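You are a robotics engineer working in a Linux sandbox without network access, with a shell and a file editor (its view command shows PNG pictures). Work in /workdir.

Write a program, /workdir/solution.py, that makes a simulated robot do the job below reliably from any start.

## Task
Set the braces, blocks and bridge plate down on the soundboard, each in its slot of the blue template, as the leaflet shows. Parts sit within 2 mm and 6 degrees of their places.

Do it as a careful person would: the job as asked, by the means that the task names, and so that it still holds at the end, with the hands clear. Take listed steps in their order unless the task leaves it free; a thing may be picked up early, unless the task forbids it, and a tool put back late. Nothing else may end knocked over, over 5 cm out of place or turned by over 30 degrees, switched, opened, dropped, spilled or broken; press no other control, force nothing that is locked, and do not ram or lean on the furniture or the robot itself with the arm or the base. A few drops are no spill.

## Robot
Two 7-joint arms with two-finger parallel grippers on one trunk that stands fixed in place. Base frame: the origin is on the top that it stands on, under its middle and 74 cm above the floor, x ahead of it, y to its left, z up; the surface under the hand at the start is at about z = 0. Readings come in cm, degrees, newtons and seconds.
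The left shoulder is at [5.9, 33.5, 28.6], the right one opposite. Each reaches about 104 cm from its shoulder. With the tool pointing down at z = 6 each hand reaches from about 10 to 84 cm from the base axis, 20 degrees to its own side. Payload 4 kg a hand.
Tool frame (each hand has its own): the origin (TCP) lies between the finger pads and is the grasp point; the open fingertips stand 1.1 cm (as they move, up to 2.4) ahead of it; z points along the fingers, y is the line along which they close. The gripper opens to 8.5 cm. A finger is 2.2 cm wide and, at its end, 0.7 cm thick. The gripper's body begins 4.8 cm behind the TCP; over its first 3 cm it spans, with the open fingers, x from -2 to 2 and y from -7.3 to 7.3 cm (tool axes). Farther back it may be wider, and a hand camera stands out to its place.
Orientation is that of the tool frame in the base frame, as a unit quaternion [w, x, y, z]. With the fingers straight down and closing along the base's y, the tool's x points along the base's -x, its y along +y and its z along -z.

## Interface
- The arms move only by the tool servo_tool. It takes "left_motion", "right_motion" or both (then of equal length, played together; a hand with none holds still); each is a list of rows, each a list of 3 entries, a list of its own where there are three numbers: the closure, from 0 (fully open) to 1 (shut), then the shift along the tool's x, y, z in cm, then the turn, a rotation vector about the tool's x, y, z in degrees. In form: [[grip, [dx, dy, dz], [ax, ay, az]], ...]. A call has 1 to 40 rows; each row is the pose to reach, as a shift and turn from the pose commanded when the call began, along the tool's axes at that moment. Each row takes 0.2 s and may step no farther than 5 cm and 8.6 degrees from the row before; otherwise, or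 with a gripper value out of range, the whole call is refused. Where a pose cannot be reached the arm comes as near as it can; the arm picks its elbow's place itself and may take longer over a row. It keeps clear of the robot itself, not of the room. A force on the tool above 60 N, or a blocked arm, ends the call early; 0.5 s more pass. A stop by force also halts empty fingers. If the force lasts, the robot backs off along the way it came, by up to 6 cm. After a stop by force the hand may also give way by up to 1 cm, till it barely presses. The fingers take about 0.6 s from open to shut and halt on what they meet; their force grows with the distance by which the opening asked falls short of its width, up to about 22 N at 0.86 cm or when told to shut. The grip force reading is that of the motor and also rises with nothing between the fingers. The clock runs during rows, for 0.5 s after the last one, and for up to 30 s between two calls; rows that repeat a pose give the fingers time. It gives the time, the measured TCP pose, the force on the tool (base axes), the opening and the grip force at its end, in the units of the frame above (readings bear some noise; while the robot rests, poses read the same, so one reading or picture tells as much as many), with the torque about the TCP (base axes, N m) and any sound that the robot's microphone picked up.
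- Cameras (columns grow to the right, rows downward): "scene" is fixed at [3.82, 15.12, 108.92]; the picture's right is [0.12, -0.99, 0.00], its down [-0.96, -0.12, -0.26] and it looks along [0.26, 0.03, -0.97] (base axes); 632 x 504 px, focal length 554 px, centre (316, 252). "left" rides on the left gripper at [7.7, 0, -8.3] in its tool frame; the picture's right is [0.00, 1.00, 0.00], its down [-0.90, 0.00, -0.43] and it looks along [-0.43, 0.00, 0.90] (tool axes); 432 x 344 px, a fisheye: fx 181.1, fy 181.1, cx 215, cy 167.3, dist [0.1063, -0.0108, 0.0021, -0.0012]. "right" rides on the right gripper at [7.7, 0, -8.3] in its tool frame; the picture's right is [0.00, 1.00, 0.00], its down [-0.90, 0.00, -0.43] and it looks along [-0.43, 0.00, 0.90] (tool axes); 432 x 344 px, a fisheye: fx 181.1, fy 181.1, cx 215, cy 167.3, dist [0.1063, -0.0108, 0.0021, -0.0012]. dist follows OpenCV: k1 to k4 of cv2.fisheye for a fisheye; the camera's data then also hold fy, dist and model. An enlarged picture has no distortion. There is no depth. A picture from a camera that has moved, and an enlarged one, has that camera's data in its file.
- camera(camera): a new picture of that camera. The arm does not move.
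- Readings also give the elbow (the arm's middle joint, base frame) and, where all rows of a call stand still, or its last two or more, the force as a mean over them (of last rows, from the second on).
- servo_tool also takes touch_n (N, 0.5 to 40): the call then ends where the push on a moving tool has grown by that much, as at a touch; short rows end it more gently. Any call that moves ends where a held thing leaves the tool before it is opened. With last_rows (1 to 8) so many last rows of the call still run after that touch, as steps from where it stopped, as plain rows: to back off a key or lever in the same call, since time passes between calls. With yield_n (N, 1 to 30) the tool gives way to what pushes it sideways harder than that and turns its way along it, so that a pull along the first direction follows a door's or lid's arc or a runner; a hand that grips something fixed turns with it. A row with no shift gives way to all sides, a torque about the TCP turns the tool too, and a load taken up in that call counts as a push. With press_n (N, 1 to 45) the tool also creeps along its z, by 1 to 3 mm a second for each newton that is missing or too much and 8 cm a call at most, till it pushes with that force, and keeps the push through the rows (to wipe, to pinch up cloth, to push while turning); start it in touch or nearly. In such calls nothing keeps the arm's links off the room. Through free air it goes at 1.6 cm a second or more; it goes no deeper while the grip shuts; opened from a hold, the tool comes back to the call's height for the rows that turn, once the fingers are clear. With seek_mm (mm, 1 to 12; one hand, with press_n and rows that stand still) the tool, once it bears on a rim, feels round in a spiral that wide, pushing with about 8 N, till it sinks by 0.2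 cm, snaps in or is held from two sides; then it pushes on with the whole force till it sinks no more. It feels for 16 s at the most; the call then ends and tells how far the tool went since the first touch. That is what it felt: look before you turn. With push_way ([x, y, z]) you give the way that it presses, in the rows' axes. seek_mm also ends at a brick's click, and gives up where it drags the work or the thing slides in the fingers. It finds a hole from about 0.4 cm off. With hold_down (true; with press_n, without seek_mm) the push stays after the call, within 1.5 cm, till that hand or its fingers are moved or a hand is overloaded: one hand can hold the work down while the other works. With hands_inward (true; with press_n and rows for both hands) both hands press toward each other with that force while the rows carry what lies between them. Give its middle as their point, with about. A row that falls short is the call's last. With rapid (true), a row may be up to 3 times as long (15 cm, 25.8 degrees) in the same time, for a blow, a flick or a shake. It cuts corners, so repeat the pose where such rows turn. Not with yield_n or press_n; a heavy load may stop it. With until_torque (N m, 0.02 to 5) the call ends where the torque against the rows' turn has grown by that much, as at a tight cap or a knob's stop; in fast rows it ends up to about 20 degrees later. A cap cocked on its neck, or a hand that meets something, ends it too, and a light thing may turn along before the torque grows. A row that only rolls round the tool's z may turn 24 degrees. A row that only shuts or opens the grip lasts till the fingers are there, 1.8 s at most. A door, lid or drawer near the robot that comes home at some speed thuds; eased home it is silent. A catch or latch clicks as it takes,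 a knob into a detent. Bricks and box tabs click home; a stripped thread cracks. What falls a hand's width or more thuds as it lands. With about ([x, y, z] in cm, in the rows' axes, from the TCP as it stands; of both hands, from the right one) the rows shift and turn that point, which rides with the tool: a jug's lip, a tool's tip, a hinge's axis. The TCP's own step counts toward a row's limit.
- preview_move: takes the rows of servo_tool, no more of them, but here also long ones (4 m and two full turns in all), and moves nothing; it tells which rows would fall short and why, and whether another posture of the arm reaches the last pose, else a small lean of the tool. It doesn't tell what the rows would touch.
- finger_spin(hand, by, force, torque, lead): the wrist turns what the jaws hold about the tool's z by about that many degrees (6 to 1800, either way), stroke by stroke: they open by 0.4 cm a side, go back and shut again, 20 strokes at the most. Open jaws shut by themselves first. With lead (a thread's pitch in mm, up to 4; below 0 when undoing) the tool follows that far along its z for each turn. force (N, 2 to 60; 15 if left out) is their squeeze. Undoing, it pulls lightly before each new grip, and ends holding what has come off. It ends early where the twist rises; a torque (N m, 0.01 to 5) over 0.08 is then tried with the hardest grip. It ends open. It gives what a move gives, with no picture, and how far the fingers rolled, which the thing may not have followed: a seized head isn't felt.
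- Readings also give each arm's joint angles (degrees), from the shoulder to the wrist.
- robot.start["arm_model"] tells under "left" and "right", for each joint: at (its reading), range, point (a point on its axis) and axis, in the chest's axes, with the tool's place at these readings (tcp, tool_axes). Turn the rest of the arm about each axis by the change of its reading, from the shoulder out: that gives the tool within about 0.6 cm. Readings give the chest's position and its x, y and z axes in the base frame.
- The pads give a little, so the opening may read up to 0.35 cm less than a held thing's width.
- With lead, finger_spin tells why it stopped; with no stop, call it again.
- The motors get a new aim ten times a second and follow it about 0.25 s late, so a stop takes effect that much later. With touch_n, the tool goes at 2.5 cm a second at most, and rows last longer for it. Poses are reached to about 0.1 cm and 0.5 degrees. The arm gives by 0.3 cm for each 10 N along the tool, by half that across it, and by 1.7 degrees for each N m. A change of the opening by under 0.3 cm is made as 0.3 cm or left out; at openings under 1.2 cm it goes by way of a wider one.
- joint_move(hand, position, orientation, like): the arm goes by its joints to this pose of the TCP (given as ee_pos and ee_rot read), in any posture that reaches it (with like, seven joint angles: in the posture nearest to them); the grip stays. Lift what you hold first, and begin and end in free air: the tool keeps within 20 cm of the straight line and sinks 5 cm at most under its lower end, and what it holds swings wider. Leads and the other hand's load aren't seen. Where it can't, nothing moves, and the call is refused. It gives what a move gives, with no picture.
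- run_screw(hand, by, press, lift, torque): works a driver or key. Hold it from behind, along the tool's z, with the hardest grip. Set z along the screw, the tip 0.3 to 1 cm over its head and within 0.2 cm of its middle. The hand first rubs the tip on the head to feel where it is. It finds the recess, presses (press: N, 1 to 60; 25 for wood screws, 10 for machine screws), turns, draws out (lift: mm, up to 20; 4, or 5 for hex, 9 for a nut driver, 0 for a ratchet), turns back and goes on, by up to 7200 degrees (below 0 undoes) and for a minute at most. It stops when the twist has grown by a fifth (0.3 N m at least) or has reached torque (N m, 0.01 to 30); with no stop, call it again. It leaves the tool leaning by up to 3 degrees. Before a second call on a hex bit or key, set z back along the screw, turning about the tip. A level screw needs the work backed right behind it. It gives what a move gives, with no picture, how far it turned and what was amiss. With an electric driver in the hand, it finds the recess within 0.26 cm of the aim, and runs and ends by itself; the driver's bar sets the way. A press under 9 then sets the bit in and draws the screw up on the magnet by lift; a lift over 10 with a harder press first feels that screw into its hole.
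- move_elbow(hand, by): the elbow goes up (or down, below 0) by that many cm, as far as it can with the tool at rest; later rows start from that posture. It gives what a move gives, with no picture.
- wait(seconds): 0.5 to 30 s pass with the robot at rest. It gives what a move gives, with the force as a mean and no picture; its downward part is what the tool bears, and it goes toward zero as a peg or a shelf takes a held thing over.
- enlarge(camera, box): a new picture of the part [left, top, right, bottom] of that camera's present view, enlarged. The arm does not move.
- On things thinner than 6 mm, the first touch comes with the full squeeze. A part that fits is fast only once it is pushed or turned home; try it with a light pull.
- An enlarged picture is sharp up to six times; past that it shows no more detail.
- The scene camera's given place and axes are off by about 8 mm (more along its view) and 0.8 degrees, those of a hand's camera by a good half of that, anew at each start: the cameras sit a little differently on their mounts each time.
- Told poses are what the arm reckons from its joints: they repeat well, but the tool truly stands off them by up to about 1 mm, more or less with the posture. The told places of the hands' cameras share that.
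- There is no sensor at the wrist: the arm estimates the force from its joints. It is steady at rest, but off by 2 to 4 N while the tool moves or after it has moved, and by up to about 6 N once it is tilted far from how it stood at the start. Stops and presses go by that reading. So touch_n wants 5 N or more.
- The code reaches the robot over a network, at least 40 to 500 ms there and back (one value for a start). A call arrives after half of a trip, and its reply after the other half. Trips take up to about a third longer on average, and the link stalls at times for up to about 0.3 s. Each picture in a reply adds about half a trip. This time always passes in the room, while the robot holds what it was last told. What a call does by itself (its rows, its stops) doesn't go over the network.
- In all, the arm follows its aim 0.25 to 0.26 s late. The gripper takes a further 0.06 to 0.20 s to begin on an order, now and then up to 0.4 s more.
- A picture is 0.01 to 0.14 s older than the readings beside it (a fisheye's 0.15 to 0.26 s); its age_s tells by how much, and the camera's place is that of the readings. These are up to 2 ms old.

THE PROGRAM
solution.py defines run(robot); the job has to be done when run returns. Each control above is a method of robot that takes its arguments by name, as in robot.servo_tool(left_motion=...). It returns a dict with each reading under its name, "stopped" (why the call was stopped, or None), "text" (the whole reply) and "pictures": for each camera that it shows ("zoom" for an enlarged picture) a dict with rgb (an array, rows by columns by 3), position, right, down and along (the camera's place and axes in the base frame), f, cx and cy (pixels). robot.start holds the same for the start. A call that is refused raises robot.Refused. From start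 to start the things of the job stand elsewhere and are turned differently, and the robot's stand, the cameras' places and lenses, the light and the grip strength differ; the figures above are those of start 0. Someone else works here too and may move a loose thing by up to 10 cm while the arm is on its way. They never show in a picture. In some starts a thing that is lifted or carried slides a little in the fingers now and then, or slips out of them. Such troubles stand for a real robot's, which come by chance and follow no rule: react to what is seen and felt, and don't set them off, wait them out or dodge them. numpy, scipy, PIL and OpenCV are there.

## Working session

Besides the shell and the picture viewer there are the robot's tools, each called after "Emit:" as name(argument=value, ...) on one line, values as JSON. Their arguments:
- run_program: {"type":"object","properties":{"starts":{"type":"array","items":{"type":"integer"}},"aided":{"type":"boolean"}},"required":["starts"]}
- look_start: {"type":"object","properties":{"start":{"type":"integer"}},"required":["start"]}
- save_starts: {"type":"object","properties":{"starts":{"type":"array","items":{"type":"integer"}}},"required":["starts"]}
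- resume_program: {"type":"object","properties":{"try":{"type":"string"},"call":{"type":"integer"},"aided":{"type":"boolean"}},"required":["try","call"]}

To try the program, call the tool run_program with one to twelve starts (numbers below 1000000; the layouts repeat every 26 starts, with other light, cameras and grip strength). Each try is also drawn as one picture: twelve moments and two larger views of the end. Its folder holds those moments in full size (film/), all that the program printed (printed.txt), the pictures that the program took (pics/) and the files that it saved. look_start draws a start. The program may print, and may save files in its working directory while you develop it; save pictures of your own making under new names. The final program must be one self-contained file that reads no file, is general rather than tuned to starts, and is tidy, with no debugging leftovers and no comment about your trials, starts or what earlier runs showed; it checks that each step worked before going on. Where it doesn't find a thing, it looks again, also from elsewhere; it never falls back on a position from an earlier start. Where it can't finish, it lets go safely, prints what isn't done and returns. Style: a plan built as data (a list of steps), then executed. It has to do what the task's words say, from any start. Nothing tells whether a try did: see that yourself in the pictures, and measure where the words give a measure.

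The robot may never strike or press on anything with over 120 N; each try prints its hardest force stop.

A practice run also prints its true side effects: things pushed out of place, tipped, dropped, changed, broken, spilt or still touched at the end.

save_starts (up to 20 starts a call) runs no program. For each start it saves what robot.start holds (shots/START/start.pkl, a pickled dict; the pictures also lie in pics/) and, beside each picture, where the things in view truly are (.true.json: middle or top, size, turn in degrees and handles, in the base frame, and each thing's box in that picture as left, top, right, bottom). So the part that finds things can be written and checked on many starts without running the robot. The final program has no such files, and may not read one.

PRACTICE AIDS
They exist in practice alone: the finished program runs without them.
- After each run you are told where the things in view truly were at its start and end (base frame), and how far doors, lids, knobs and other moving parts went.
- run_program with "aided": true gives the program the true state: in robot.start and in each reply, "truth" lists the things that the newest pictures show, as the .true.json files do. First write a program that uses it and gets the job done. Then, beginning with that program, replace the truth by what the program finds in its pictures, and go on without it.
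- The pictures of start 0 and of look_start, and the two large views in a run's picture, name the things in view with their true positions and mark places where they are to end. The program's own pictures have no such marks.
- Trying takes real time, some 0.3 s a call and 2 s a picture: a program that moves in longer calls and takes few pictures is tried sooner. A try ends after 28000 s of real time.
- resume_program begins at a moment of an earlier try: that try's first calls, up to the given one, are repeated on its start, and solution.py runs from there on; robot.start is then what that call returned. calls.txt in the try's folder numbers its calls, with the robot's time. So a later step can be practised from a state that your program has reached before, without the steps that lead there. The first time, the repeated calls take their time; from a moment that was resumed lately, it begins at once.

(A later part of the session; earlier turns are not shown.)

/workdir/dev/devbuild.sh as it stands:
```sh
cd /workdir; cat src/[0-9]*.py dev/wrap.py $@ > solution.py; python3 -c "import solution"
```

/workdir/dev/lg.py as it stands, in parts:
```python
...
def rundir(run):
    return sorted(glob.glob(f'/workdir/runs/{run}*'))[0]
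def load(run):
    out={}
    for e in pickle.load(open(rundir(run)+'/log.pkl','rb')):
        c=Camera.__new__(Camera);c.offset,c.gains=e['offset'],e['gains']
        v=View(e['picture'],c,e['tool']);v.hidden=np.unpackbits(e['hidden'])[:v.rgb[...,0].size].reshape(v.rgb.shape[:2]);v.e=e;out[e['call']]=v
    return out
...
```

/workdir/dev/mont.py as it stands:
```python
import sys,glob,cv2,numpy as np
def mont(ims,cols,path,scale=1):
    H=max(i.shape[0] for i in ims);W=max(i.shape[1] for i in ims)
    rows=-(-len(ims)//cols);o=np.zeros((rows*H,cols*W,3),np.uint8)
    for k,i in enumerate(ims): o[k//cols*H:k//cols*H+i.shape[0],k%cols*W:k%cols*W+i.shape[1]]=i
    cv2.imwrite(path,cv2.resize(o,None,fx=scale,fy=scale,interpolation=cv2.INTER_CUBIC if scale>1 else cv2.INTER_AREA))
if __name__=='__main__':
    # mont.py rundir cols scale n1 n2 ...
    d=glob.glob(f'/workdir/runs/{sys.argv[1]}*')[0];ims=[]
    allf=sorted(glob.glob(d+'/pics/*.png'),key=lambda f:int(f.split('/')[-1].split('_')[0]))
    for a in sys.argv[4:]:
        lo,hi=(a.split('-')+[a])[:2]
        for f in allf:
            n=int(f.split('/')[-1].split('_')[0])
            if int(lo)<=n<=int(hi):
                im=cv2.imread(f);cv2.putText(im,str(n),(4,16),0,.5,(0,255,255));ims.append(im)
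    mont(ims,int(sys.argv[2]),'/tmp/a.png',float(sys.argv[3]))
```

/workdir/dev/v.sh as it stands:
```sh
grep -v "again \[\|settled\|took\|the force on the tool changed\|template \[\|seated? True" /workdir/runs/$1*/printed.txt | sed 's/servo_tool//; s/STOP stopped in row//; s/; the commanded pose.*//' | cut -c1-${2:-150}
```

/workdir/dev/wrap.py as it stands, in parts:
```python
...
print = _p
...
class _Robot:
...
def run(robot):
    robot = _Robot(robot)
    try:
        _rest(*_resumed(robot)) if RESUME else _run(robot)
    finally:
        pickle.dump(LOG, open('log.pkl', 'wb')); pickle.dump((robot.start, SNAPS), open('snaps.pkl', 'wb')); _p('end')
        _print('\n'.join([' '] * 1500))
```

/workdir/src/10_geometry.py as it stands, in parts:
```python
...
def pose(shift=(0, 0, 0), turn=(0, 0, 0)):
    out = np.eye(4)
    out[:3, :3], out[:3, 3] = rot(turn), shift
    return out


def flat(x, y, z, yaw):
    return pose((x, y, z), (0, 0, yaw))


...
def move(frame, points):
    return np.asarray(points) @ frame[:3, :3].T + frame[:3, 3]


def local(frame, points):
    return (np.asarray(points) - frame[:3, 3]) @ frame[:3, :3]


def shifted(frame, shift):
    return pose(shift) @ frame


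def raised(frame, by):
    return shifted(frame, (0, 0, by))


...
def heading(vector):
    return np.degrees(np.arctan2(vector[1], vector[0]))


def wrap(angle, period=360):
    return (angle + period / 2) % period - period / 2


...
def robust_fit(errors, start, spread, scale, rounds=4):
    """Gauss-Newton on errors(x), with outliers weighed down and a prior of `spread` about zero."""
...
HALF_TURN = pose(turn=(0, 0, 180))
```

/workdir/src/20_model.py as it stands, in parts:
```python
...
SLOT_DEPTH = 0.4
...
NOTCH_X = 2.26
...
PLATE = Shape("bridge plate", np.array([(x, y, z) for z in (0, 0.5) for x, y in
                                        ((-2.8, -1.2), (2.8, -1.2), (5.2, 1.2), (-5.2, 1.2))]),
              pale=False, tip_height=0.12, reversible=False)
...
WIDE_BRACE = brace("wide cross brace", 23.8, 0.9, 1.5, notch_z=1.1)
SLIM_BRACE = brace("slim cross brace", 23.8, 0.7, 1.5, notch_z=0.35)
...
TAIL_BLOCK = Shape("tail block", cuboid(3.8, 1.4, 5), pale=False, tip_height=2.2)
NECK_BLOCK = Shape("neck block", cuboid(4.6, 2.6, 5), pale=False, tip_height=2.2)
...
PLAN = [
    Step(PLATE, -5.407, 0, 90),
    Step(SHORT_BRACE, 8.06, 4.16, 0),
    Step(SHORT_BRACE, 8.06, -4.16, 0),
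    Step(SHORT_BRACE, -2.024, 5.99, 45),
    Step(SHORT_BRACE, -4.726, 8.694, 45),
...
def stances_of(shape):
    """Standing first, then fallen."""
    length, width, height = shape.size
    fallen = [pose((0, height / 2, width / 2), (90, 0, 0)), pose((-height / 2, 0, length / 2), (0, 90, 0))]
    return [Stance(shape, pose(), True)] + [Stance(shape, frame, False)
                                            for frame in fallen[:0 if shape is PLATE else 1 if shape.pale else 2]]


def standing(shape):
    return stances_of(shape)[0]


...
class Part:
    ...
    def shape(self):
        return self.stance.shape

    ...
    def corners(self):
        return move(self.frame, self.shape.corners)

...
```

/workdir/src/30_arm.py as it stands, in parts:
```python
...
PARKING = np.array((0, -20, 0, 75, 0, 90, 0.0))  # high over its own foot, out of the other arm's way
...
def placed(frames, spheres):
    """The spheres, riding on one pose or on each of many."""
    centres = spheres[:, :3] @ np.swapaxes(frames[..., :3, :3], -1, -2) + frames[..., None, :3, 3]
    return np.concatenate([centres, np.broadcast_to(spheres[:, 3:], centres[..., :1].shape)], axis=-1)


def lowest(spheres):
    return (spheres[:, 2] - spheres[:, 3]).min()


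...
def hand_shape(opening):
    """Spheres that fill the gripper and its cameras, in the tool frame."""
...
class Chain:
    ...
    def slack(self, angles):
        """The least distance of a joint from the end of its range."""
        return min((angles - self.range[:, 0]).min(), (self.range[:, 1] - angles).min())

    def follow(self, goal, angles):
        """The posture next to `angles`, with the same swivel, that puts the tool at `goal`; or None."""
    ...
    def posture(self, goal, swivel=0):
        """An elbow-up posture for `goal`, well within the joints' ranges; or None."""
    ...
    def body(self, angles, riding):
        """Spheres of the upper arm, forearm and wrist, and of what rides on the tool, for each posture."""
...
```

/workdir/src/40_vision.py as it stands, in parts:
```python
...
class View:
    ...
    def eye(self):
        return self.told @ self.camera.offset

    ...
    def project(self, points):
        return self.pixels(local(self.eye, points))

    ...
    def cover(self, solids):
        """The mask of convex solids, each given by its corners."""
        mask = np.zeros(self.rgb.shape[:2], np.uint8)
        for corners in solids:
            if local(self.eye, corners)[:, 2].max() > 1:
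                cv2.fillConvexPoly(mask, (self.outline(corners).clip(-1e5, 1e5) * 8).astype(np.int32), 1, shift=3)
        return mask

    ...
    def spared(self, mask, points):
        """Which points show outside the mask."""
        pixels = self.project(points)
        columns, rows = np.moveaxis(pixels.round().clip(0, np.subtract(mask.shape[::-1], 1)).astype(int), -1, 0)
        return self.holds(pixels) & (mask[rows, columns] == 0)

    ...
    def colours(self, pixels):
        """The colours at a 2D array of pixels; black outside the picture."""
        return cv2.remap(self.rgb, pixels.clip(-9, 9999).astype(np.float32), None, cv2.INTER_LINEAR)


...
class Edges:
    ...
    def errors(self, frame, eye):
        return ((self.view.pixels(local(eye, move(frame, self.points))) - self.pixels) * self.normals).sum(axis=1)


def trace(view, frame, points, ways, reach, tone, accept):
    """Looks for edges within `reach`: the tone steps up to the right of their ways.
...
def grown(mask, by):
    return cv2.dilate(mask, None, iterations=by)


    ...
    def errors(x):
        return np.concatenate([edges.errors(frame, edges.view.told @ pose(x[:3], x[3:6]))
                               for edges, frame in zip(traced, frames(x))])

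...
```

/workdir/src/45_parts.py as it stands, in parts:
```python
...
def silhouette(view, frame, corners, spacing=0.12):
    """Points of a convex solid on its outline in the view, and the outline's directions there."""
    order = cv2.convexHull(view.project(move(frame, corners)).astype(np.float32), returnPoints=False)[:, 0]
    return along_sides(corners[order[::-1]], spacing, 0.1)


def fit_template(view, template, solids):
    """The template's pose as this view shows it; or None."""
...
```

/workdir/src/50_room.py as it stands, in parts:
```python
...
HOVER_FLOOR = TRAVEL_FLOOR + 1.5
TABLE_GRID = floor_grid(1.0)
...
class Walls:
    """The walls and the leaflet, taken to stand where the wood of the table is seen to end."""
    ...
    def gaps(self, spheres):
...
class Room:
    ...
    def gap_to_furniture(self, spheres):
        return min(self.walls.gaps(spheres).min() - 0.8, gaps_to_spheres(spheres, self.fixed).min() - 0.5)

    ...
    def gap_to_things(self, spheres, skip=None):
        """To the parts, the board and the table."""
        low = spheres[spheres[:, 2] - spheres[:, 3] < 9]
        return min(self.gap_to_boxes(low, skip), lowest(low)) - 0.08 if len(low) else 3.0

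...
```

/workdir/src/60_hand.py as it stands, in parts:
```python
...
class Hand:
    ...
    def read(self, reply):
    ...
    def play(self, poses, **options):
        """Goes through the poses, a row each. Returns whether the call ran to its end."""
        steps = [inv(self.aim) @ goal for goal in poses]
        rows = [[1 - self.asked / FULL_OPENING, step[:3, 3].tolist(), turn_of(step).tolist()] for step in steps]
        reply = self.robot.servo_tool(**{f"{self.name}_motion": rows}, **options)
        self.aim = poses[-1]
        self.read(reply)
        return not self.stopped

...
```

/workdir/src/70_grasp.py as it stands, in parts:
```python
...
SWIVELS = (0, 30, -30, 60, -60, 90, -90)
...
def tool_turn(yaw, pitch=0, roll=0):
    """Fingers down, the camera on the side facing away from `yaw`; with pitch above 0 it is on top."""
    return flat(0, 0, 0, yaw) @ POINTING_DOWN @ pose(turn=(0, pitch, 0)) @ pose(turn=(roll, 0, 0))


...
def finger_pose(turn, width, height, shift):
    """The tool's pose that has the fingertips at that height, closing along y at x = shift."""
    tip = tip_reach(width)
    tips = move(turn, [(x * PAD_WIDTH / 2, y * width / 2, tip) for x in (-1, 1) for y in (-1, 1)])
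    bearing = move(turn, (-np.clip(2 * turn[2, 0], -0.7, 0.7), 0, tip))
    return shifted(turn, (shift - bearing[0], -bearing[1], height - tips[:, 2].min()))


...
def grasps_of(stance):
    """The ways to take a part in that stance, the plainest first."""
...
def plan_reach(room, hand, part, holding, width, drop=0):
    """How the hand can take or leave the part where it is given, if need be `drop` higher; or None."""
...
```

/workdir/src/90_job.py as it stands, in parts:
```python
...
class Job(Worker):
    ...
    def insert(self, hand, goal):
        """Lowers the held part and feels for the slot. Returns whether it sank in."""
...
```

```bash
cd /workdir; ls -la --time-style=full-iso runs/ | tail -8; ls -la --time-style=full-iso runs/016_start2 runs/016_start4 2>&1 | head -30; ps aux | head -20
```

```text
drwxr-xr-x  4 agent agent 4096 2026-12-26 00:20:39.954445503 +0000 015_start0
drwxr-xr-x  4 agent agent 4096 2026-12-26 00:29:01.258469468 +0000 015_start1
drwxr-xr-x  4 agent agent 4096 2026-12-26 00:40:09.038501392 +0000 015_start3
drwxr-xr-x  4 agent agent 4096 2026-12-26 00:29:13.894470072 +0000 015_start5
drwxr-xr-x  4 agent agent 4096 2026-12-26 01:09:45.842586335 +0000 016_start0
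drwxr-xr-x  4 agent agent 4096 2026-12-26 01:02:13.314876841 +0000 016_start2
drwxr-xr-x  4 agent agent 4096 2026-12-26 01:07:45.298580572 +0000 016_start3
drwxr-xr-x  4 agent agent 4096 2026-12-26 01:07:13.038579030 +0000 016_start4
runs/016_start2:
total 132
drwxr-xr-x  4 agent agent  4096 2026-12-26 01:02:13.314876841 +0000 .
drwxr-xr-x 24 agent agent  4096 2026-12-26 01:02:13.118564692 +0000 ..
drwxr-xr-x  2 agent agent 20480 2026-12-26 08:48:53.323903277 +0000 .link
drwxr-xr-x  2 agent agent  4096 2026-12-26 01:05:35.062176677 +0000 pics
-rw-r--r--  1 agent agent  6274 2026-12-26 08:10:30.639793194 +0000 printed.txt
-rw-r--r--  1 agent agent 92090 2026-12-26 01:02:12.953915003 +0000 solution.py

runs/016_start4:
total 46680
drwxr-xr-x  4 agent agent     4096 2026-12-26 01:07:13.038579030 +0000 .
drwxr-xr-x 24 agent agent     4096 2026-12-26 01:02:13.118564692 +0000 ..
-rw-r--r--  1 agent agent    12149 1970-01-01 00:00:00.000000000 +0000 calls.txt
drwxr-xr-x  2 agent agent     4096 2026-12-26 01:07:12.990579027 +0000 film
-rw-r--r--  1 agent agent  1399262 1970-01-01 00:00:00.000000000 +0000 film.png
-rw-r--r--  1 agent agent 44062133 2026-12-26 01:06:58.446578332 +0000 log.pkl
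drwxr-xr-x  2 agent agent     4096 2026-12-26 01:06:57.284640278 +0000 pics
-rw-r--r--  1 agent agent    14666 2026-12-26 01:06:58.452211008 +0000 printed.txt
-rw-r--r--  1 agent agent  2193557 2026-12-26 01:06:58.452211008 +0000 snaps.pkl
-rw-r--r--  1 agent agent    92090 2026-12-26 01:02:12.947117383 +0000 solution.py
USER       PID %CPU %MEM    VSZ   RSS TTY      STAT START   TIME COMMAND
root         1  0.2  0.3  65736 13328 ?        S<Ll Dec25   1:28 /process_api --firecracker-init --addr 0.0.0.0:2024 --max-ws-buffer-size 32768 --block-local-connections --log-vsock-port 5002 --control-vsock-port 5001 --listen-vsock-port 2024 --tcp-readiness-only --auth-required
root         2  0.0  0.0      0     0 ?        S    Dec25   0:00 [kthreadd]
root         3  0.0  0.0      0     0 ?        S    Dec25   0:00 [pool_workqueue_release]
root         4  0.0  0.0      0     0 ?        I<   Dec25   0:00 [kworker/R-rcu_gp]
root         5  0.0  0.0      0     0 ?        I<   Dec25   0:00 [kworker/R-sync_wq]
root         6  0.0  0.0      0     0 ?        I<   Dec25   0:00 [kworker/R-kvfree_rcu_reclaim]
root         7  0.0  0.0      0     0 ?        I<   Dec25   0:00 [kworker/R-slub_flushwq]
root         8  0.0  0.0      0     0 ?        I<   Dec25   0:00 [kworker/R-netns]
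root        10  0.0  0.0      0     0 ?        I<   Dec25   0:00 [kworker/0:0H-kblockd]
root        13  0.0  0.0      0     0 ?        I<   Dec25   0:00 [kworker/R-mm_percpu_wq]
root        14  0.0  0.0      0     0 ?        S    Dec25   0:00 [ksoftirqd/0]
root        15  0.0  0.0      0     0 ?        I    Dec25   0:01 [rcu_preempt]
root        16  0.0  0.0      0     0 ?        S    Dec25   0:00 [rcu_exp_par_gp_kthread_worker/0]
root        17  0.0  0.0      0     0 ?        S    Dec25   0:00 [rcu_exp_gp_kthread_worker]
root        18  0.0  0.0      0     0 ?        S    Dec25   0:00 [migration/0]
root        19  0.0  0.0      0     0 ?        I<   Dec25   0:00 [kworker/R-vmap_drain]
root        20  0.0  0.0      0     0 ?        I<   Dec25   0:00 [kworker/R-vmap_drain_helpers]
root        21  0.0  0.0      0     0 ?        S    Dec25   0:00 [cpuhp/0]
root        22  0.0  0.0      0     0 ?        S    Dec25   0:00 [cpuhp/1]
```

```bash
cd /workdir; cut -c1-170 runs/016_start2/printed.txt | grep -v "again \[\|the force on the tool changed"; ls runs/016_start2/pics | tail -4; ls runs/016_start2/.link | wc -l; ps aux --sort=-%cpu | head -4 | cut -c1-200
```

```text
[17 15s] calibrated right True [0.06 0.13 0.39] [-0.35 -0.   -0.37] [20.7  23.79  1.85] -90.0 1
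[33 29s] calibrated left True [-0.38  0.03 -0.19] [ 0.21 -0.04 -0.09] [20.66 23.89  1.85] -90.0 2
[37 32s]    examined [23.55 53.81] 8 [3.4, 23.8, 10.0, 3.8]
[40 34s]    examined [26.69 74.03] 10 [3.4, 23.8, 10.0, 3.8]
[43 36s]    examined [ 5.88 65.61] 13 [23.8]
[46 37s]    examined [11.64 68.89] 13 [23.8]
[49 39s]    examined [11.65 50.89] 13 [23.8]
[52 41s]    examined [29.64 68.9 ] 13 [23.8]
[55 42s]    examined [29.65 50.9 ] 13 [23.8]
[58 44s]    examined [33.87 33.58] 13 [23.8]
[63 47s]    examined [-12.58  52.84] 14 []
[63 47s] STEP 0 bridge plate 14
[65 48s] take bridge plate [22.15 66.98  0.8 ] 9.2 left cost 2.2 lean [-22.   0.] x 0.3 open 3.8
[81 55s]    took w=2.40
[87 59s]    template [0.9 0.8 0.8] mm [0.   0.   0.06] deg
[87 59s]    held [-0.5  0.4  0. ] mm [-0.    0.   -0.33] deg
[93 62s]    insert True [-0.8  0.3  1.1] mm [ 0.04  0.01 -0.04] deg dz -1.3 [0.6 0.9 0. ]
[99 65s]    template [1.4 0.5 0.4] mm [0.   0.   0.03] deg
[99 65s]    seated? [np.True_]
[103 67s]    template [ 0.  -0.3  1.3] mm [0.   0.   0.02] deg
[103 67s]    seated? [None]
[103 67s] STEP 1 short brace 13
[107 70s] take short brace [27.45 48.77  0.  ] 77.2 left cost 0.0 lean [-0.  0.] x 0.0 open 2.0
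[123 76s]    took w=0.60
[129 81s]    template [ 0.1 -0.8  0.8] mm [ 0.    0.   -0.01] deg
[129 81s]    held [-0.2 -0.4 -0.1] mm [-0.  -0.  -0.1] deg
[135 84s]    insert True [-0.5 -0.   0.4] mm [-0.24  0.08  0.11] deg dz -0.4 [-1.5  0.6  0.8]
[140 86s]    template [ 0.1 -1.2  0.2] mm [0.   0.   0.08] deg
[140 86s]    seated? [np.True_]
[140 86s] STEP 2 short brace 12
[144 89s] take short brace [ 1.08 44.05  0.  ] 135.8 left cost 3.2 lean [-32.   0.] x 0.7 open 2.0
[160 95s]    took w=0.60
[168 102s]    template [0.8 0.8 0.8] mm [ 0.    0.   -0.01] deg
[168 103s]    held [-0.4  0.7 -0. ] mm [-0.   -0.   -0.21] deg
[174 105s]    insert True [0.2 0.  0.4] mm [ 0.17 -0.15 -0.23] deg dz -0.2 [-1.4  0.9  0.2]
[179 108s]    template [ 0.6 -0.2  0.3] mm [0.   0.   0.05] deg
[179 108s]    seated? [np.True_]
[179 108s] STEP 3 short brace 11
[184 111s] take short brace [ 4.25 48.23  0.  ] -174.6 left cost 4.2 lean [-42.   0.] x 1.1 open 2.0
[200 118s]    took w=0.60
[208 124s]    template [0.9 0.9 0.7] mm [0.   0.   0.05] deg
[208 124s]    held [ 0.4  0.5 -0. ] mm [ 0.   -0.   -0.19] deg
[214 127s]    insert True [-0.2 -0.2 -0.2] mm [0.32 0.33 0.  ] deg dz -0.0 [-1.2 -0.3  1.8]
[219 129s]    template [ 1.5 -0.1  0.4] mm [0.   0.   0.02] deg
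[219 129s]    seated? [np.True_]
[219 129s] STEP 4 short brace 10
[222 131s] take short brace [34.87 67.21  0.  ] 160.9 left cost 1.2 lean [12. -0.] x -0.1 open 2.0
[238 137s]    took w=0.60
[245 142s]    template [0.8 0.8 0.6] mm [ 0.    0.   -0.02] deg
[245 142s]    held [ 0.4 -0.4 -0.1] mm [-0.   -0.   -0.06] deg
[251 144s]    insert True [ 0.3 -0.2  0. ] mm [0.44 0.24 0.2 ] deg dz 0.0 [0.3 0.  0.6]
[256 147s]    template [1.5 0.2 0.6] mm [0.   0.   0.01] deg
[256 147s]    seated? [np.True_]
[256 147s] STEP 5 short brace 9
[261 152s] take short brace [10.93 72.85  0.  ] 175.9 left cost 4.0 lean [  0. -12.] x -0.0 open 2.0
[277 159s]    took w=0.60
[277 159s] set down short brace [11. 69.  0.] 0.0
[288 170s] take short brace [11. 69.  0.] 0.0 left cost 4.2 lean [42. -0.] x -1.1 open 2.0
[294 173s] Trouble: there is no room for the fingers at the short brace.
[300 179s] take short brace [10.95 69.02  0.  ] 0.7 left cost 4.2 lean [-42.   0.] x 1.1 open 2.0
[316 185s]    took w=0.60
[324 195s]    template [-0.2  0.3 -0.1] mm [ 0.    0.   -0.08] deg
[324 195s]    held [-0.6  0.4  0.1] mm [-0.    0.   -0.08] deg
[330 198s]    insert True [-0.5  0.3  0.3] mm [-0.08 -0.01  0.16] deg dz -0.5 [-0.5 -1.3  1.7]
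[336 201s]    template [-0.5 -0.1  0.3] mm [0.   0.   0.06] deg
[336 201s]    seated? [np.True_]
[336 201s] STEP 6 short brace 8
[336 3647s] Trouble: there is no way to take the short brace.
[336 7593s] Trouble: there is no way to take the short brace.
[336 11664s] Trouble: there is no way to take the short brace.
[336 15383s] Trouble: there is no way to take the short brace.
[336 19022s] Trouble: there is no way to take the short brace.
[336 22456s] Trouble: there is no way to take the short brace.
[336 25696s] Trouble: there is no way to take the short brace.
370_zoom.json
370_zoom.png
382_zoom.json
382_zoom.png
676
USER       PID %CPU %MEM    VSZ   RSS TTY      STAT START   TIME COMMAND
root         1  0.2  0.3  65740 13336 ?        S<Ll Dec25   1:28 /process_api --firecracker-init --addr 0.0.0.0:2024 --max-ws-buffer-size 32768 --block-local-connections --log-vsock-port 5002 --contro
root      3898  0.0  0.0      0     0 ?        I    08:48   0:00 [kdamond.0]
```

```bash
cd /workdir; python3 - <<'E'
def sub(f,a,b):
    s=open(f).read(); assert s.count(a)==1,(f,a,s.count(a)); open(f,'w').write(s.replace(a,b))
sub('dev/wrap.py','''    robot = _Robot(robot)
''','''    robot = _Robot(robot)
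    import signal
    def _alarm(*a): raise SystemError('WATCHDOG')
    signal.signal(signal.SIGALRM, _alarm); signal.alarm(1100)
''')
E
cat > dev/offline.py <<'E'
import pickle,sys,time,glob
sys.path.insert(0,'/workdir');sys.path.insert(0,'/workdir/dev')
exec(''.join(open(f).read() for f in sorted(glob.glob('/workdir/src/[0-9]*.py'))))
np.set_printoptions(precision=1,suppress=True,linewidth=220)
TR=pickle.load(open('/workdir/dev/truth.pkl','rb'))
SH={s.shape.name:s.shape for s in PLAN}
class R: pass
def part_of(t):
    sh=SH[t['name']];return Part(standing(sh),flat(*t['centre'][:2],.8*(sh is PLATE),t['yaw']+(90 if sh in(TAIL_BLOCK,NECK_BLOCK,PLATE) and t['size'][0]<t['size'][1] else 0)),True)
def make(s):
    r=R();r.start=pickle.load(open(f'/workdir/shots/{s}/start.pkl','rb'))
    j=Job(r)
    for h in j.hands: h.angles=PARKING.copy();j.able.append(h)
    T=j.room.template
    c={2:(20.7,23.85),4:(35.7,28.85)}.get(s,(35.74,-1.23) if T[1,3]>-6 else (35.74,-11.23))
    j.room.template=flat(*c,1.85,-90);j.room.walls=Walls([h.overview for h in j.hands],j.room.template)
    j.room.loose=[part_of(t) for t in TR[s] if t['name'] in SH]
    j.room.rests=[shifted(p.frame,(0,0,-.8)) for p in j.room.loose if p.shape is PLATE]
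    u=local(j.room.template,TABLE_GRID)
    j.room.bare=(u[...,0]<5)&(u[...,1]>-45)&(TABLE_GRID[...,0]>-5)&(j.room.walls.gaps(np.c_[TABLE_GRID.reshape(-1,3),np.zeros(TABLE_GRID.size//3)]).reshape(u.shape[:2])>0.6)
    return j
def describe(g):
    z=g.tool[:3,2];return f'cost{g.cost:.1f} lean({np.degrees(np.arcsin(z[0])):.0f},{np.degrees(np.arcsin(z[1])):.0f}) x{g.tool[0,3]+2.4*z[0]:.1f} w{g.width:.1f}'
def snap(run,call):
    d=sorted(glob.glob(f'/workdir/runs/{run}*'))[0]
    first,snaps=pickle.load(open(d+'/snaps.pkl','rb'));sn=snaps[max(c for c in snaps if c<=call)]
    r=R();r.start=first;job=Job(r);room=job.room
    for h in job.hands:
        h.camera.offset,h.asked,h.aim=sn['hands'][h.name][:3];h.angles=PARKING.copy()
    room.template,room.rests,room.bare=sn['template'],sn['rests'],sn['bare']
    room.walls=Walls([h.overview for h in job.hands],room.template)
    job.able=[h for h in job.hands if h.name in sn['able']]
    room.loose=[Part(stances_of(SH[n])[k],foot,known) for n,f,k,foot,known in sn['loose']]
    room.seated={PLAN[k]:Part(standing(PLAN[k].shape),room.template@PLAN[k].seat) for k in sn['seated']}
    return job,PLAN[sn['step']]
E
cat > /tmp/t1.py <<'E'
exec(open('/workdir/dev/offline.py').read())
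j=make(2);room=j.room
print([h.chain.shoulder for h in j.hands], j.hands[0].chain.range.T)
room.loose=[]
for k,step in enumerate(PLAN):
    seat=room.template@step.seat
    seat=raised(seat, max(0, SLOT_DEPTH + 0.1 - step.shape.tip_height))
    t=time.time();out=[]
    for h in j.hands:
        ok=[]
        for g in grasps_of(standing(step.shape)):
            if g.exact:
                for turn in (pose(),HALF_TURN)[:1+step.shape.reversible]:
                    if plan_reach(room,h,Part(standing(step.shape),seat@turn),g.holding,g.width): ok.append(g)
        out.append(f'{h.name} {len(ok)} {describe(ok[0]) if ok else ""}')
    print(k,step.shape.name,seat[:2,3],out,'%.1fs'%(time.time()-t))
    room.seated[step]=Part(standing(step.shape),room.template@step.seat)
E
timeout 300 python3 /tmp/t1.py; ls shots/2/pics
```

```text
[array([ 6. , 33. , 28.6]), array([  6. , -33. ,  28.6])] [[-175. -126. -175.    2. -175. -117. -175.]
 [ 175.  126.  175.  145.  175.  117.  175.]]
0 bridge plate [20.7 29.3] ['left 12 cost2.2 lean(-22,0) x-0.6 w2.4', 'right 20 cost0.0 lean(-0,0) x-0.0 w2.4'] 0.2s
1 short brace [24.9 15.8] ['left 60 cost0.0 lean(0,0) x0.0 w0.6', 'right 90 cost0.0 lean(0,0) x0.0 w0.6'] 0.3s
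2 short brace [16.5 15.8] ['left 48 cost1.2 lean(-12,0) x-0.4 w0.6', 'right 76 cost0.0 lean(0,0) x0.0 w0.6'] 0.3s
3 short brace [26.7 25.9] ['left 42 cost1.2 lean(-12,0) x-0.4 w0.6', 'right 78 cost0.0 lean(0,0) x0.0 w0.6'] 0.4s
4 short brace [29.4 28.6] ['left 42 cost1.2 lean(-12,0) x-0.4 w0.6', 'right 78 cost0.0 lean(0,0) x0.0 w0.6'] 0.3s
5 short brace [14.7 25.9] ['left 16 cost4.2 lean(-42,0) x-0.5 w0.6', 'right 16 cost2.2 lean(-22,0) x-0.6 w0.6'] 0.4s
6 short brace [12.  28.6] ['left 2 cost6.5 lean(-62,0) x0.2 w0.6', 'right 0 '] 0.1s
7 wide cross brace [19.1 25.5] ['left 42 cost2.2 lean(-22,0) x-0.6 w0.9', 'right 68 cost0.0 lean(-0,0) x-0.0 w0.9'] 0.6s
8 slim cross brace [22.3 25.5] ['left 19 cost3.0 lean(22,-0) x-0.9 w0.7', 'right 60 cost0.0 lean(0,0) x0.0 w0.7'] 0.7s
9 long tone bar [21.2 33.6] ['left 38 cost2.2 lean(-22,0) x-0.6 w0.6', 'right 30 cost0.0 lean(0,0) x0.0 w0.6'] 0.7s
10 short tone bar [19.4 36.4] ['left 20 cost2.2 lean(-22,0) x-0.6 w0.6', 'right 6 cost0.0 lean(0,0) x0.0 w0.6'] 0.4s
11 transverse bar [20.7 12.9] ['left 62 cost0.0 lean(0,0) x0.0 w0.9', 'right 128 cost0.0 lean(0,0) x0.0 w0.9'] 0.8s
12 tail block [20.7 39.7] ['left 24 cost2.2 lean(-22,0) x-0.6 w1.4', 'right 0 '] 0.3s
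13 neck block [20.7  9.7] ['left 78 cost0.0 lean(0,0) x0.0 w2.6', 'right 108 cost0.0 lean(0,0) x0.0 w2.6'] 0.5s
000_left.json
000_left.png
000_left.true.json
000_right.json
000_right.png
000_right.true.json
000_scene.json
000_scene.png
000_scene.true.json
```

View /workdir/shots/2/pics/000_scene.png

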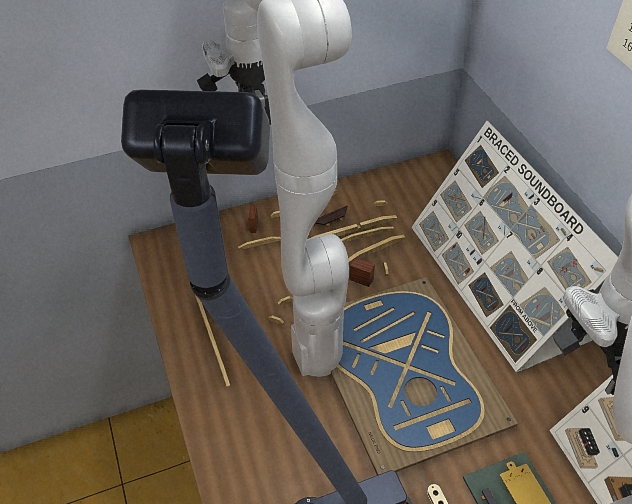

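```bash
cd /workdir; cat > /tmp/t2.py <<'E'
exec(open('/workdir/dev/offline.py').read())
j=make(2);room=j.room
room.loose=[]
for s in PLAN[:6]: room.seated[s]=Part(standing(s.shape),room.template@s.seat)
step=PLAN[6];seat=room.template@step.seat;print(j.hands[0].chain.hand,j.hands[0].chain.upper,j.hands[0].chain.fore,heading(seat[:2,0]))
for pitch in (0,12,22,32,42,52,62,-12,-22,-27,-32,-37):
  for yaw in (0,180):
    tool=seat@finger_pose(tool_turn(yaw,pitch),.6,.6,0)
    if (tool[:2,2]@(np.array([6,33])-seat[:2,3]))<-.01: continue
    f=hand_shape(1.6);sp=placed(tool,f)
    hover = raised(tool, HOVER_FLOOR - lowest(sp))
    out=f'{pitch} {yaw} things {room.gap_to_things(sp):.2f} furn {room.gap_to_furniture(sp):.2f} hov {room.gap_to_furniture(placed(hover,f)):.2f}'
    for h in j.hands:
        out+=' | '+h.name
        for sw in SWIVELS[:5]:
            lo=h.chain.posture(tool,sw);hi=None if lo is None else h.chain.follow(hover,lo)
            out+=' -' if lo is None else ' lo' if hi is None else ' %.0f/%.1f'%(h.chain.slack(hi),room.gap_to_furniture(h.chain.body([lo,hi],f).reshape(-1,4)))
    print(out)
E
timeout 300 python3 /tmp/t2.py
```

```text
30.950072697814456 42.07472519221011 31.44254601650444 -135.0
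0 0 things 0.13 furn -4.43 hov -4.34 | left - - - - - | right 53/-4.4 49/-4.4 49/-4.4 39/-6.2 39/-4.4
0 180 things 0.13 furn -4.43 hov -4.34 | left - - - - - | right 34/-4.4 19/-4.4 49/-4.4 5/-6.2 39/-4.4
12 180 things 0.13 furn -3.94 hov -3.91 | left - - - - - | right 29/-3.9 18/-3.9 33/-3.9 9/-3.9 26/-3.9
22 180 things 0.14 furn -3.56 hov -3.49 | left - - - - - | right 14/-3.6 11/-3.6 14/-3.6 6/-3.6 11/-3.6
32 180 things 0.14 furn -1.55 hov -1.57 | left - - - - - | right - - - - -
42 180 things 0.14 furn -0.74 hov -0.84 | left - - - - - | right - - - - -
52 180 things 0.14 furn -0.23 hov -0.21 | left - 6/-0.2 7/-0.2 5/-0.2 8/-0.2 | right - - - - -
62 180 things 0.14 furn 0.20 hov 0.18 | left - 12/0.2 14/0.2 12/0.2 15/-1.0 | right - - - - -
-12 0 things 0.13 furn -3.52 hov -3.48 | left - - - - - | right 34/-3.5 30/-3.5 33/-3.5 21/-3.5 26/-3.5
-22 0 things 0.14 furn -2.46 hov -2.47 | left - - - - - | right 14/-2.5 11/-2.5 14/-2.5 6/-2.5 11/-2.5
-27 0 things 0.14 furn -1.90 hov -1.90 | left - - - - - | right - - - - -
-32 0 things 0.14 furn -1.43 hov -1.43 | left - - - - - | right - - - - -
-37 0 things 0.14 furn -1.08 hov -1.08 | left - - - - - | right - - - - -
```

```bash
cd /workdir; f(){ awk -v a=$2 -v b=$3 '{c=substr($1,2)+0} c>=a&&c<=b' runs/$1/printed.txt | grep -v "again\|^ *$" | sed 's/servo_tool//; s/STOP stopped in row//; s/; the commanded pose.*//' | cut -c1-150; }; f 016_start0 474 612; echo; f 016_start3 419 452; echo;  f 016_start4 338 372
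```

```text
[481 258s]    took w=0.87
[486 260s]    template [0.  0.  0.3] mm [0.   0.   0.01] deg
[486 260s]    held [-0.4  0.2  0.2] mm [-0.   -0.   -0.13] deg
[492 262s]      {'touch_n': 5}  5 (left hand): the force on the tool changed by as much as was asked; the c
[493 266s]    insert True [-0.9  0.2  1.7] mm [0.3  0.13 0.22] deg dz -1.7 [-1.9 -1.1  2.6]
[498 268s]    template [0.5 0.  0.2] mm [0. 0. 0.] deg
[500 269s]    template [0.5 0.1 0.5] mm [0.   0.   0.01] deg
[500 269s]    seated? [np.True_, np.True_]
[500 269s] STEP 8 slim cross brace 6
[502 270s] take slim cross brace [47.03 33.11  0.  ] 6.0 left cost 0.0 lean [-0.  0.] x 0.0 open 2.1
[518 277s]    took w=0.67
[525 282s]    template [0.3 0.1 0. ] mm [ 0.    0.   -0.02] deg
[525 282s]    held [-0.1  0.2  0.3] mm [ 0. -0.  0.] deg
[531 285s]      {'touch_n': 5}  9 (left hand): the force on the tool changed by as much as was asked; the c
[532 288s]    insert True [3.8 1.7 1.4] mm [ 1.13 -0.02 -0.76] deg dz -1.4 [ 0.6 -0.4  1.1]
[537 290s]    template [-0.4 -0.1 -0.4] mm [ 0.    0.   -0.06] deg
[539 291s]    template [ 0.  -0.4  0.2] mm [0.   0.   0.01] deg
[539 291s]    seated? [np.False_, np.False_]
[542 292s]    template [0.1 0.3 0.5] mm [ 0.  0. -0.] deg
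[544 293s]    template [0.  0.3 0.5] mm [ 0.    0.   -0.03] deg
[544 293s]    seated? [np.False_, np.False_]
[547 294s]    examined [37.33  0.37] 5 [23.8]
[547 294s] Trouble: the slim cross brace does not sit in its slot.
[550 298s] take slim cross brace [37.33  0.37  1.45] -134.9 left cost 0.0 lean [0. 0.] x -0.0 open 2.1
[566 306s]    took w=0.73
[566 306s] set down slim cross brace [17.  0.  0.] 90.0
[574 312s] notch ['slim cross brace [16.97  0.15  0.  ] 90.0']
[576 313s] take slim cross brace [16.97  0.15  0.  ] 90.0 left cost 0.0 lean [0. 0.] x -0.0 open 2.1
[592 320s]    took w=0.67
[597 324s]    template [-0.1 -0.2  0.4] mm [0.   0.   0.02] deg
[597 324s]    held [0.2 0.1 0.3] mm [0.   0.   0.01] deg
[603 326s]      {'touch_n': 5}  9 (left hand): the force on the tool changed by as much as was asked; the c
[603 326s]    insert True [-0.1  0.2  1.4] mm [0.11 0.05 0.14] deg dz -1.4 [-1.3 -0.6  2.7]
[608 328s]    template [-0.3 -0.3 -0.3] mm [ 0.    0.   -0.02] deg
[610 329s]    template [-0.3 -0.3 -0.3] mm [ 0.    0.   -0.03] deg
[610 329s]    seated? [np.True_, np.True_]
[610 329s] STEP 9 long tone bar 5

[420 213s] take slim cross brace [39.75 23.17  0.  ] -0.1 left cost 0.0 lean [-0.  0.] x 0.0 open 2.1
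[436 218s]    took w=0.68
[441 222s]    template [-0.1 -0.2  1. ] mm [ 0.    0.   -0.02] deg
[441 222s]    held [-1.6 -0.3  0.3] mm [-0.   -0.    0.17] deg
[447 224s]      {'touch_n': 5}  8 (left hand): the force on the tool changed by as much as was asked; the c
[449 236s]    insert True [-0.5  1.2 -1.4] mm [ 0.99  0.91 -0.73] deg dz 1.4 [ 0.1 -1.1  1. ]

[339 172s] take slim cross brace [41.57 63.15  0.  ] -0.2 left cost 0.0 lean [-0.  0.] x 0.0 open 1.7
[355 178s]    took w=0.68
[360 181s]    template [-0.   0.1  0.6] mm [0.   0.   0.01] deg
[360 182s]    held [-1.1 -0.1  0.2] mm [ 0. -0.  0.] deg
[366 184s]      {'touch_n': 5}  6 (left hand): the force on the tool changed by as much as was asked; the c
[368 190s]    insert True [-0.2 -1.  -0.2] mm [-0.6   0.25  0.18] deg dz 0.2 [ 1.4 -1.7 -0.2]
```

```bash
cd /workdir; sed -n '530,533p' runs/016_start0/calls.txt | cut -c1-300; grep -h "seek_mm\|touch_n" runs/016_start[034]/printed.txt | cut -c1-60 | awk '{$1="";$2="";print}' | sort | uniq -c; grep -h "insert" runs/016_start[034]/printed.txt | awk '{for(i=1;i<=NF;i++) if($i=="dz") printf "%s ",$(i+1)}'; timeout 100 python3 dev/lg.py 016_start0 3 0.62 525 537-547
```

```text
530 801.8 s servo_tool
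531 804.2 s servo_tool
532 812.4 s servo_tool
533 813.5 s servo_tool
      7   servo_tool {'press_n': 6, 'seek_mm': 3} STOP
     41   servo_tool {'touch_n': 5} STOP stopped in row
-1.2 -1.4 -1.2 -0.8 -0.2 -0.4 -0.1 -1.7 -1.4 -1.4 -0.7 -2.0 -0.3 -0.2 0.0 -1.4 1.4 -0.4 -0.0 -0.1 -0.1 -0.4 0.4 1.4 0.3 -0.2 0.2 -0.1 -0.0 -1.9 0.2 -0.1 0.1 -0.2 0.7 0.5 0.5 0.2 0.1 -0.4 0.5 -0.3 -0.1 
```

View /tmp/a.png

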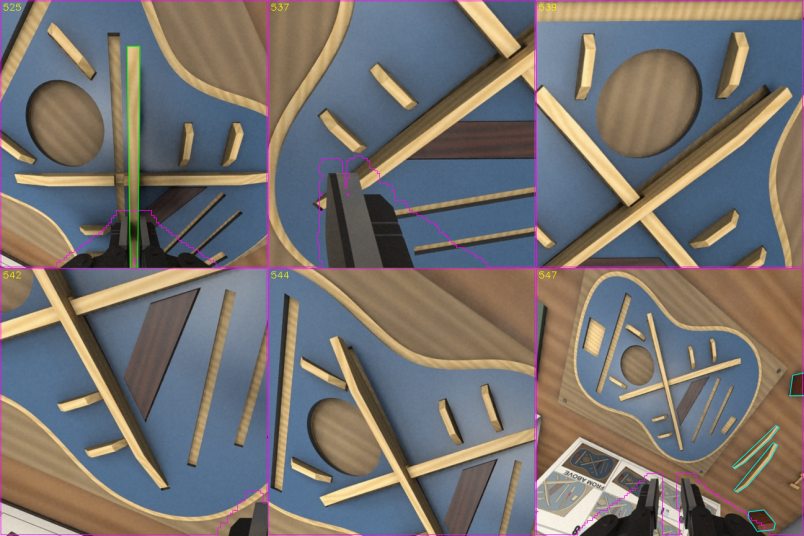

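```bash
cd /workdir; cat > /tmp/t3.py <<'E'
exec(open('/workdir/dev/lg.py').read().split("if __name__")[0])
for run in ('016_start0','016_start3','016_start4'):
    L=pickle.load(open(rundir(run)+'/log.pkl','rb'))
    for e in L:
        if e['load']=='slim cross brace':
            print(run,e['call'],[(t['name'][:5],t['centre'],t['yaw']) for t in e['truth'] if 'cross' in t['name']])
    print([ (t['name'][:5],t['centre'],t['yaw']) for t in L[-1]['truth'] if 'cross' in t['name']])
print(L[-1]['truth'][0])
E
timeout 100 python3 /tmp/t3.py
```

```text
016_start0 525 [('wide ', [34.0, 0.4, 2.2], -45.0), ('slim ', [37.5, 2.4, 4.2], -135.0)]
016_start0 597 [('wide ', [34.1, 0.4, 2.2], -45.0), ('slim ', [38.2, -0.5, 4.2], -135.0)]
[('wide ', [34.1, 0.4, 2.2], -45.0), ('slim ', [37.3, 0.4, 2.2], -135.0)]
016_start3 441 [('wide ', [34.1, -9.6, 2.2], -45.0), ('slim ', [37.5, -7.5, 4.0], -135.0)]
[('wide ', [34.1, -9.6, 2.2], -45.0), ('slim ', [37.3, -9.6, 2.2], -135.0)]
016_start4 360 [('wide ', [34.1, 30.4, 2.2], -45.0), ('slim ', [37.4, 32.5, 4.2], -135.0)]
[('wide ', [34.1, 30.4, 2.2], -45.0), ('slim ', [37.3, 30.3, 2.2], -135.0)]
{'name': 'wide cross brace', 'centre': [34.1, 30.4, 2.2], 'size': [23.8, 0.9, 1.5], 'yaw': -45.0, 'tilt': 0, 'foot_top_z': [1.5, 3.0]}
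```

```bash
cd /workdir; cat > /tmp/t4.py <<'E'
exec(open('/workdir/dev/lg.py').read().split("if __name__")[0])
ims=[]
for run,calls in (('016_start0',(525,597)),('016_start3',(441,)),('016_start4',(360,))):
    V=load(run)
    for c in calls:
        v=V[c];T=v.e['template'];held=v.tool@v.e['held']
        solids=[move(T@PLAN[k].seat,PLAN[k].shape.corners) for k in v.e['seated']]+[move(held,SLIM_BRACE.corners)]
        T=fit_template(v,T,solids);seat=T@PLAN[7].seat
        x,y=np.meshgrid(np.arange(-1.2,1.2,.008),np.arange(-1.2,1.2,.008))
        im=v.colours(v.project(move(seat,np.dstack([x+NOTCH_X,y,0*x+1.5])))).clip(0,255).astype(np.uint8)[...,::-1].copy()
        for u in (-.35,.35): cv2.line(im,(int((u+1.2)/.008),0),(int((u+1.2)/.008),60),(0,0,255));cv2.line(im,(int((u+1.2)/.008),240),(int((u+1.2)/.008),300),(0,0,255))
        for u in (-.45,.45): cv2.line(im,(0,int((u+1.2)/.008)),(60,int((u+1.2)/.008)),(0,0,255))
        ims.append(im)
        pts,ways=silhouette(v,seat,np.vstack([local(PLAN[7].seat,PLAN[7].rim),WIDE_BRACE.corners[4:]]))
        ch=(pts[:,2]>SLOT_DEPTH+.05)&v.spared(grown(v.hidden|v.cover([s for s in solids if np.linalg.norm(s.mean(0)-move(seat,WIDE_BRACE.corners).mean(0))>.5]),6),move(seat,pts))
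        ed=trace(v,seat,pts[ch],ways[ch],.25,blueness,wood_on_blue)
        x=robust_fit(lambda x:ed.errors(seat@flat(x[0],x[1],0,x[2]),v.eye),np.zeros(3),(.05,.05,.2),.03)
        print(run,c,len(ed.points),x*10,local(seat,v.eye[:3,3]))
mont(ims,4,'/tmp/a.png',1)
E
timeout 100 python3 /tmp/t4.py
```

```text
016_start0 525 148 [-0.54 -0.07  0.29] [ 1.15 -3.77 13.25]
016_start0 597 64 [-0.29  0.28 -2.24] [ 3.42  9.8  13.18]
016_start3 441 144 [-0.25 -0.07 -0.22] [ 0.85 -3.86 13.13]
016_start4 360 147 [-0.16  0.16 -0.77] [ 0.64 -3.83 13.98]
```

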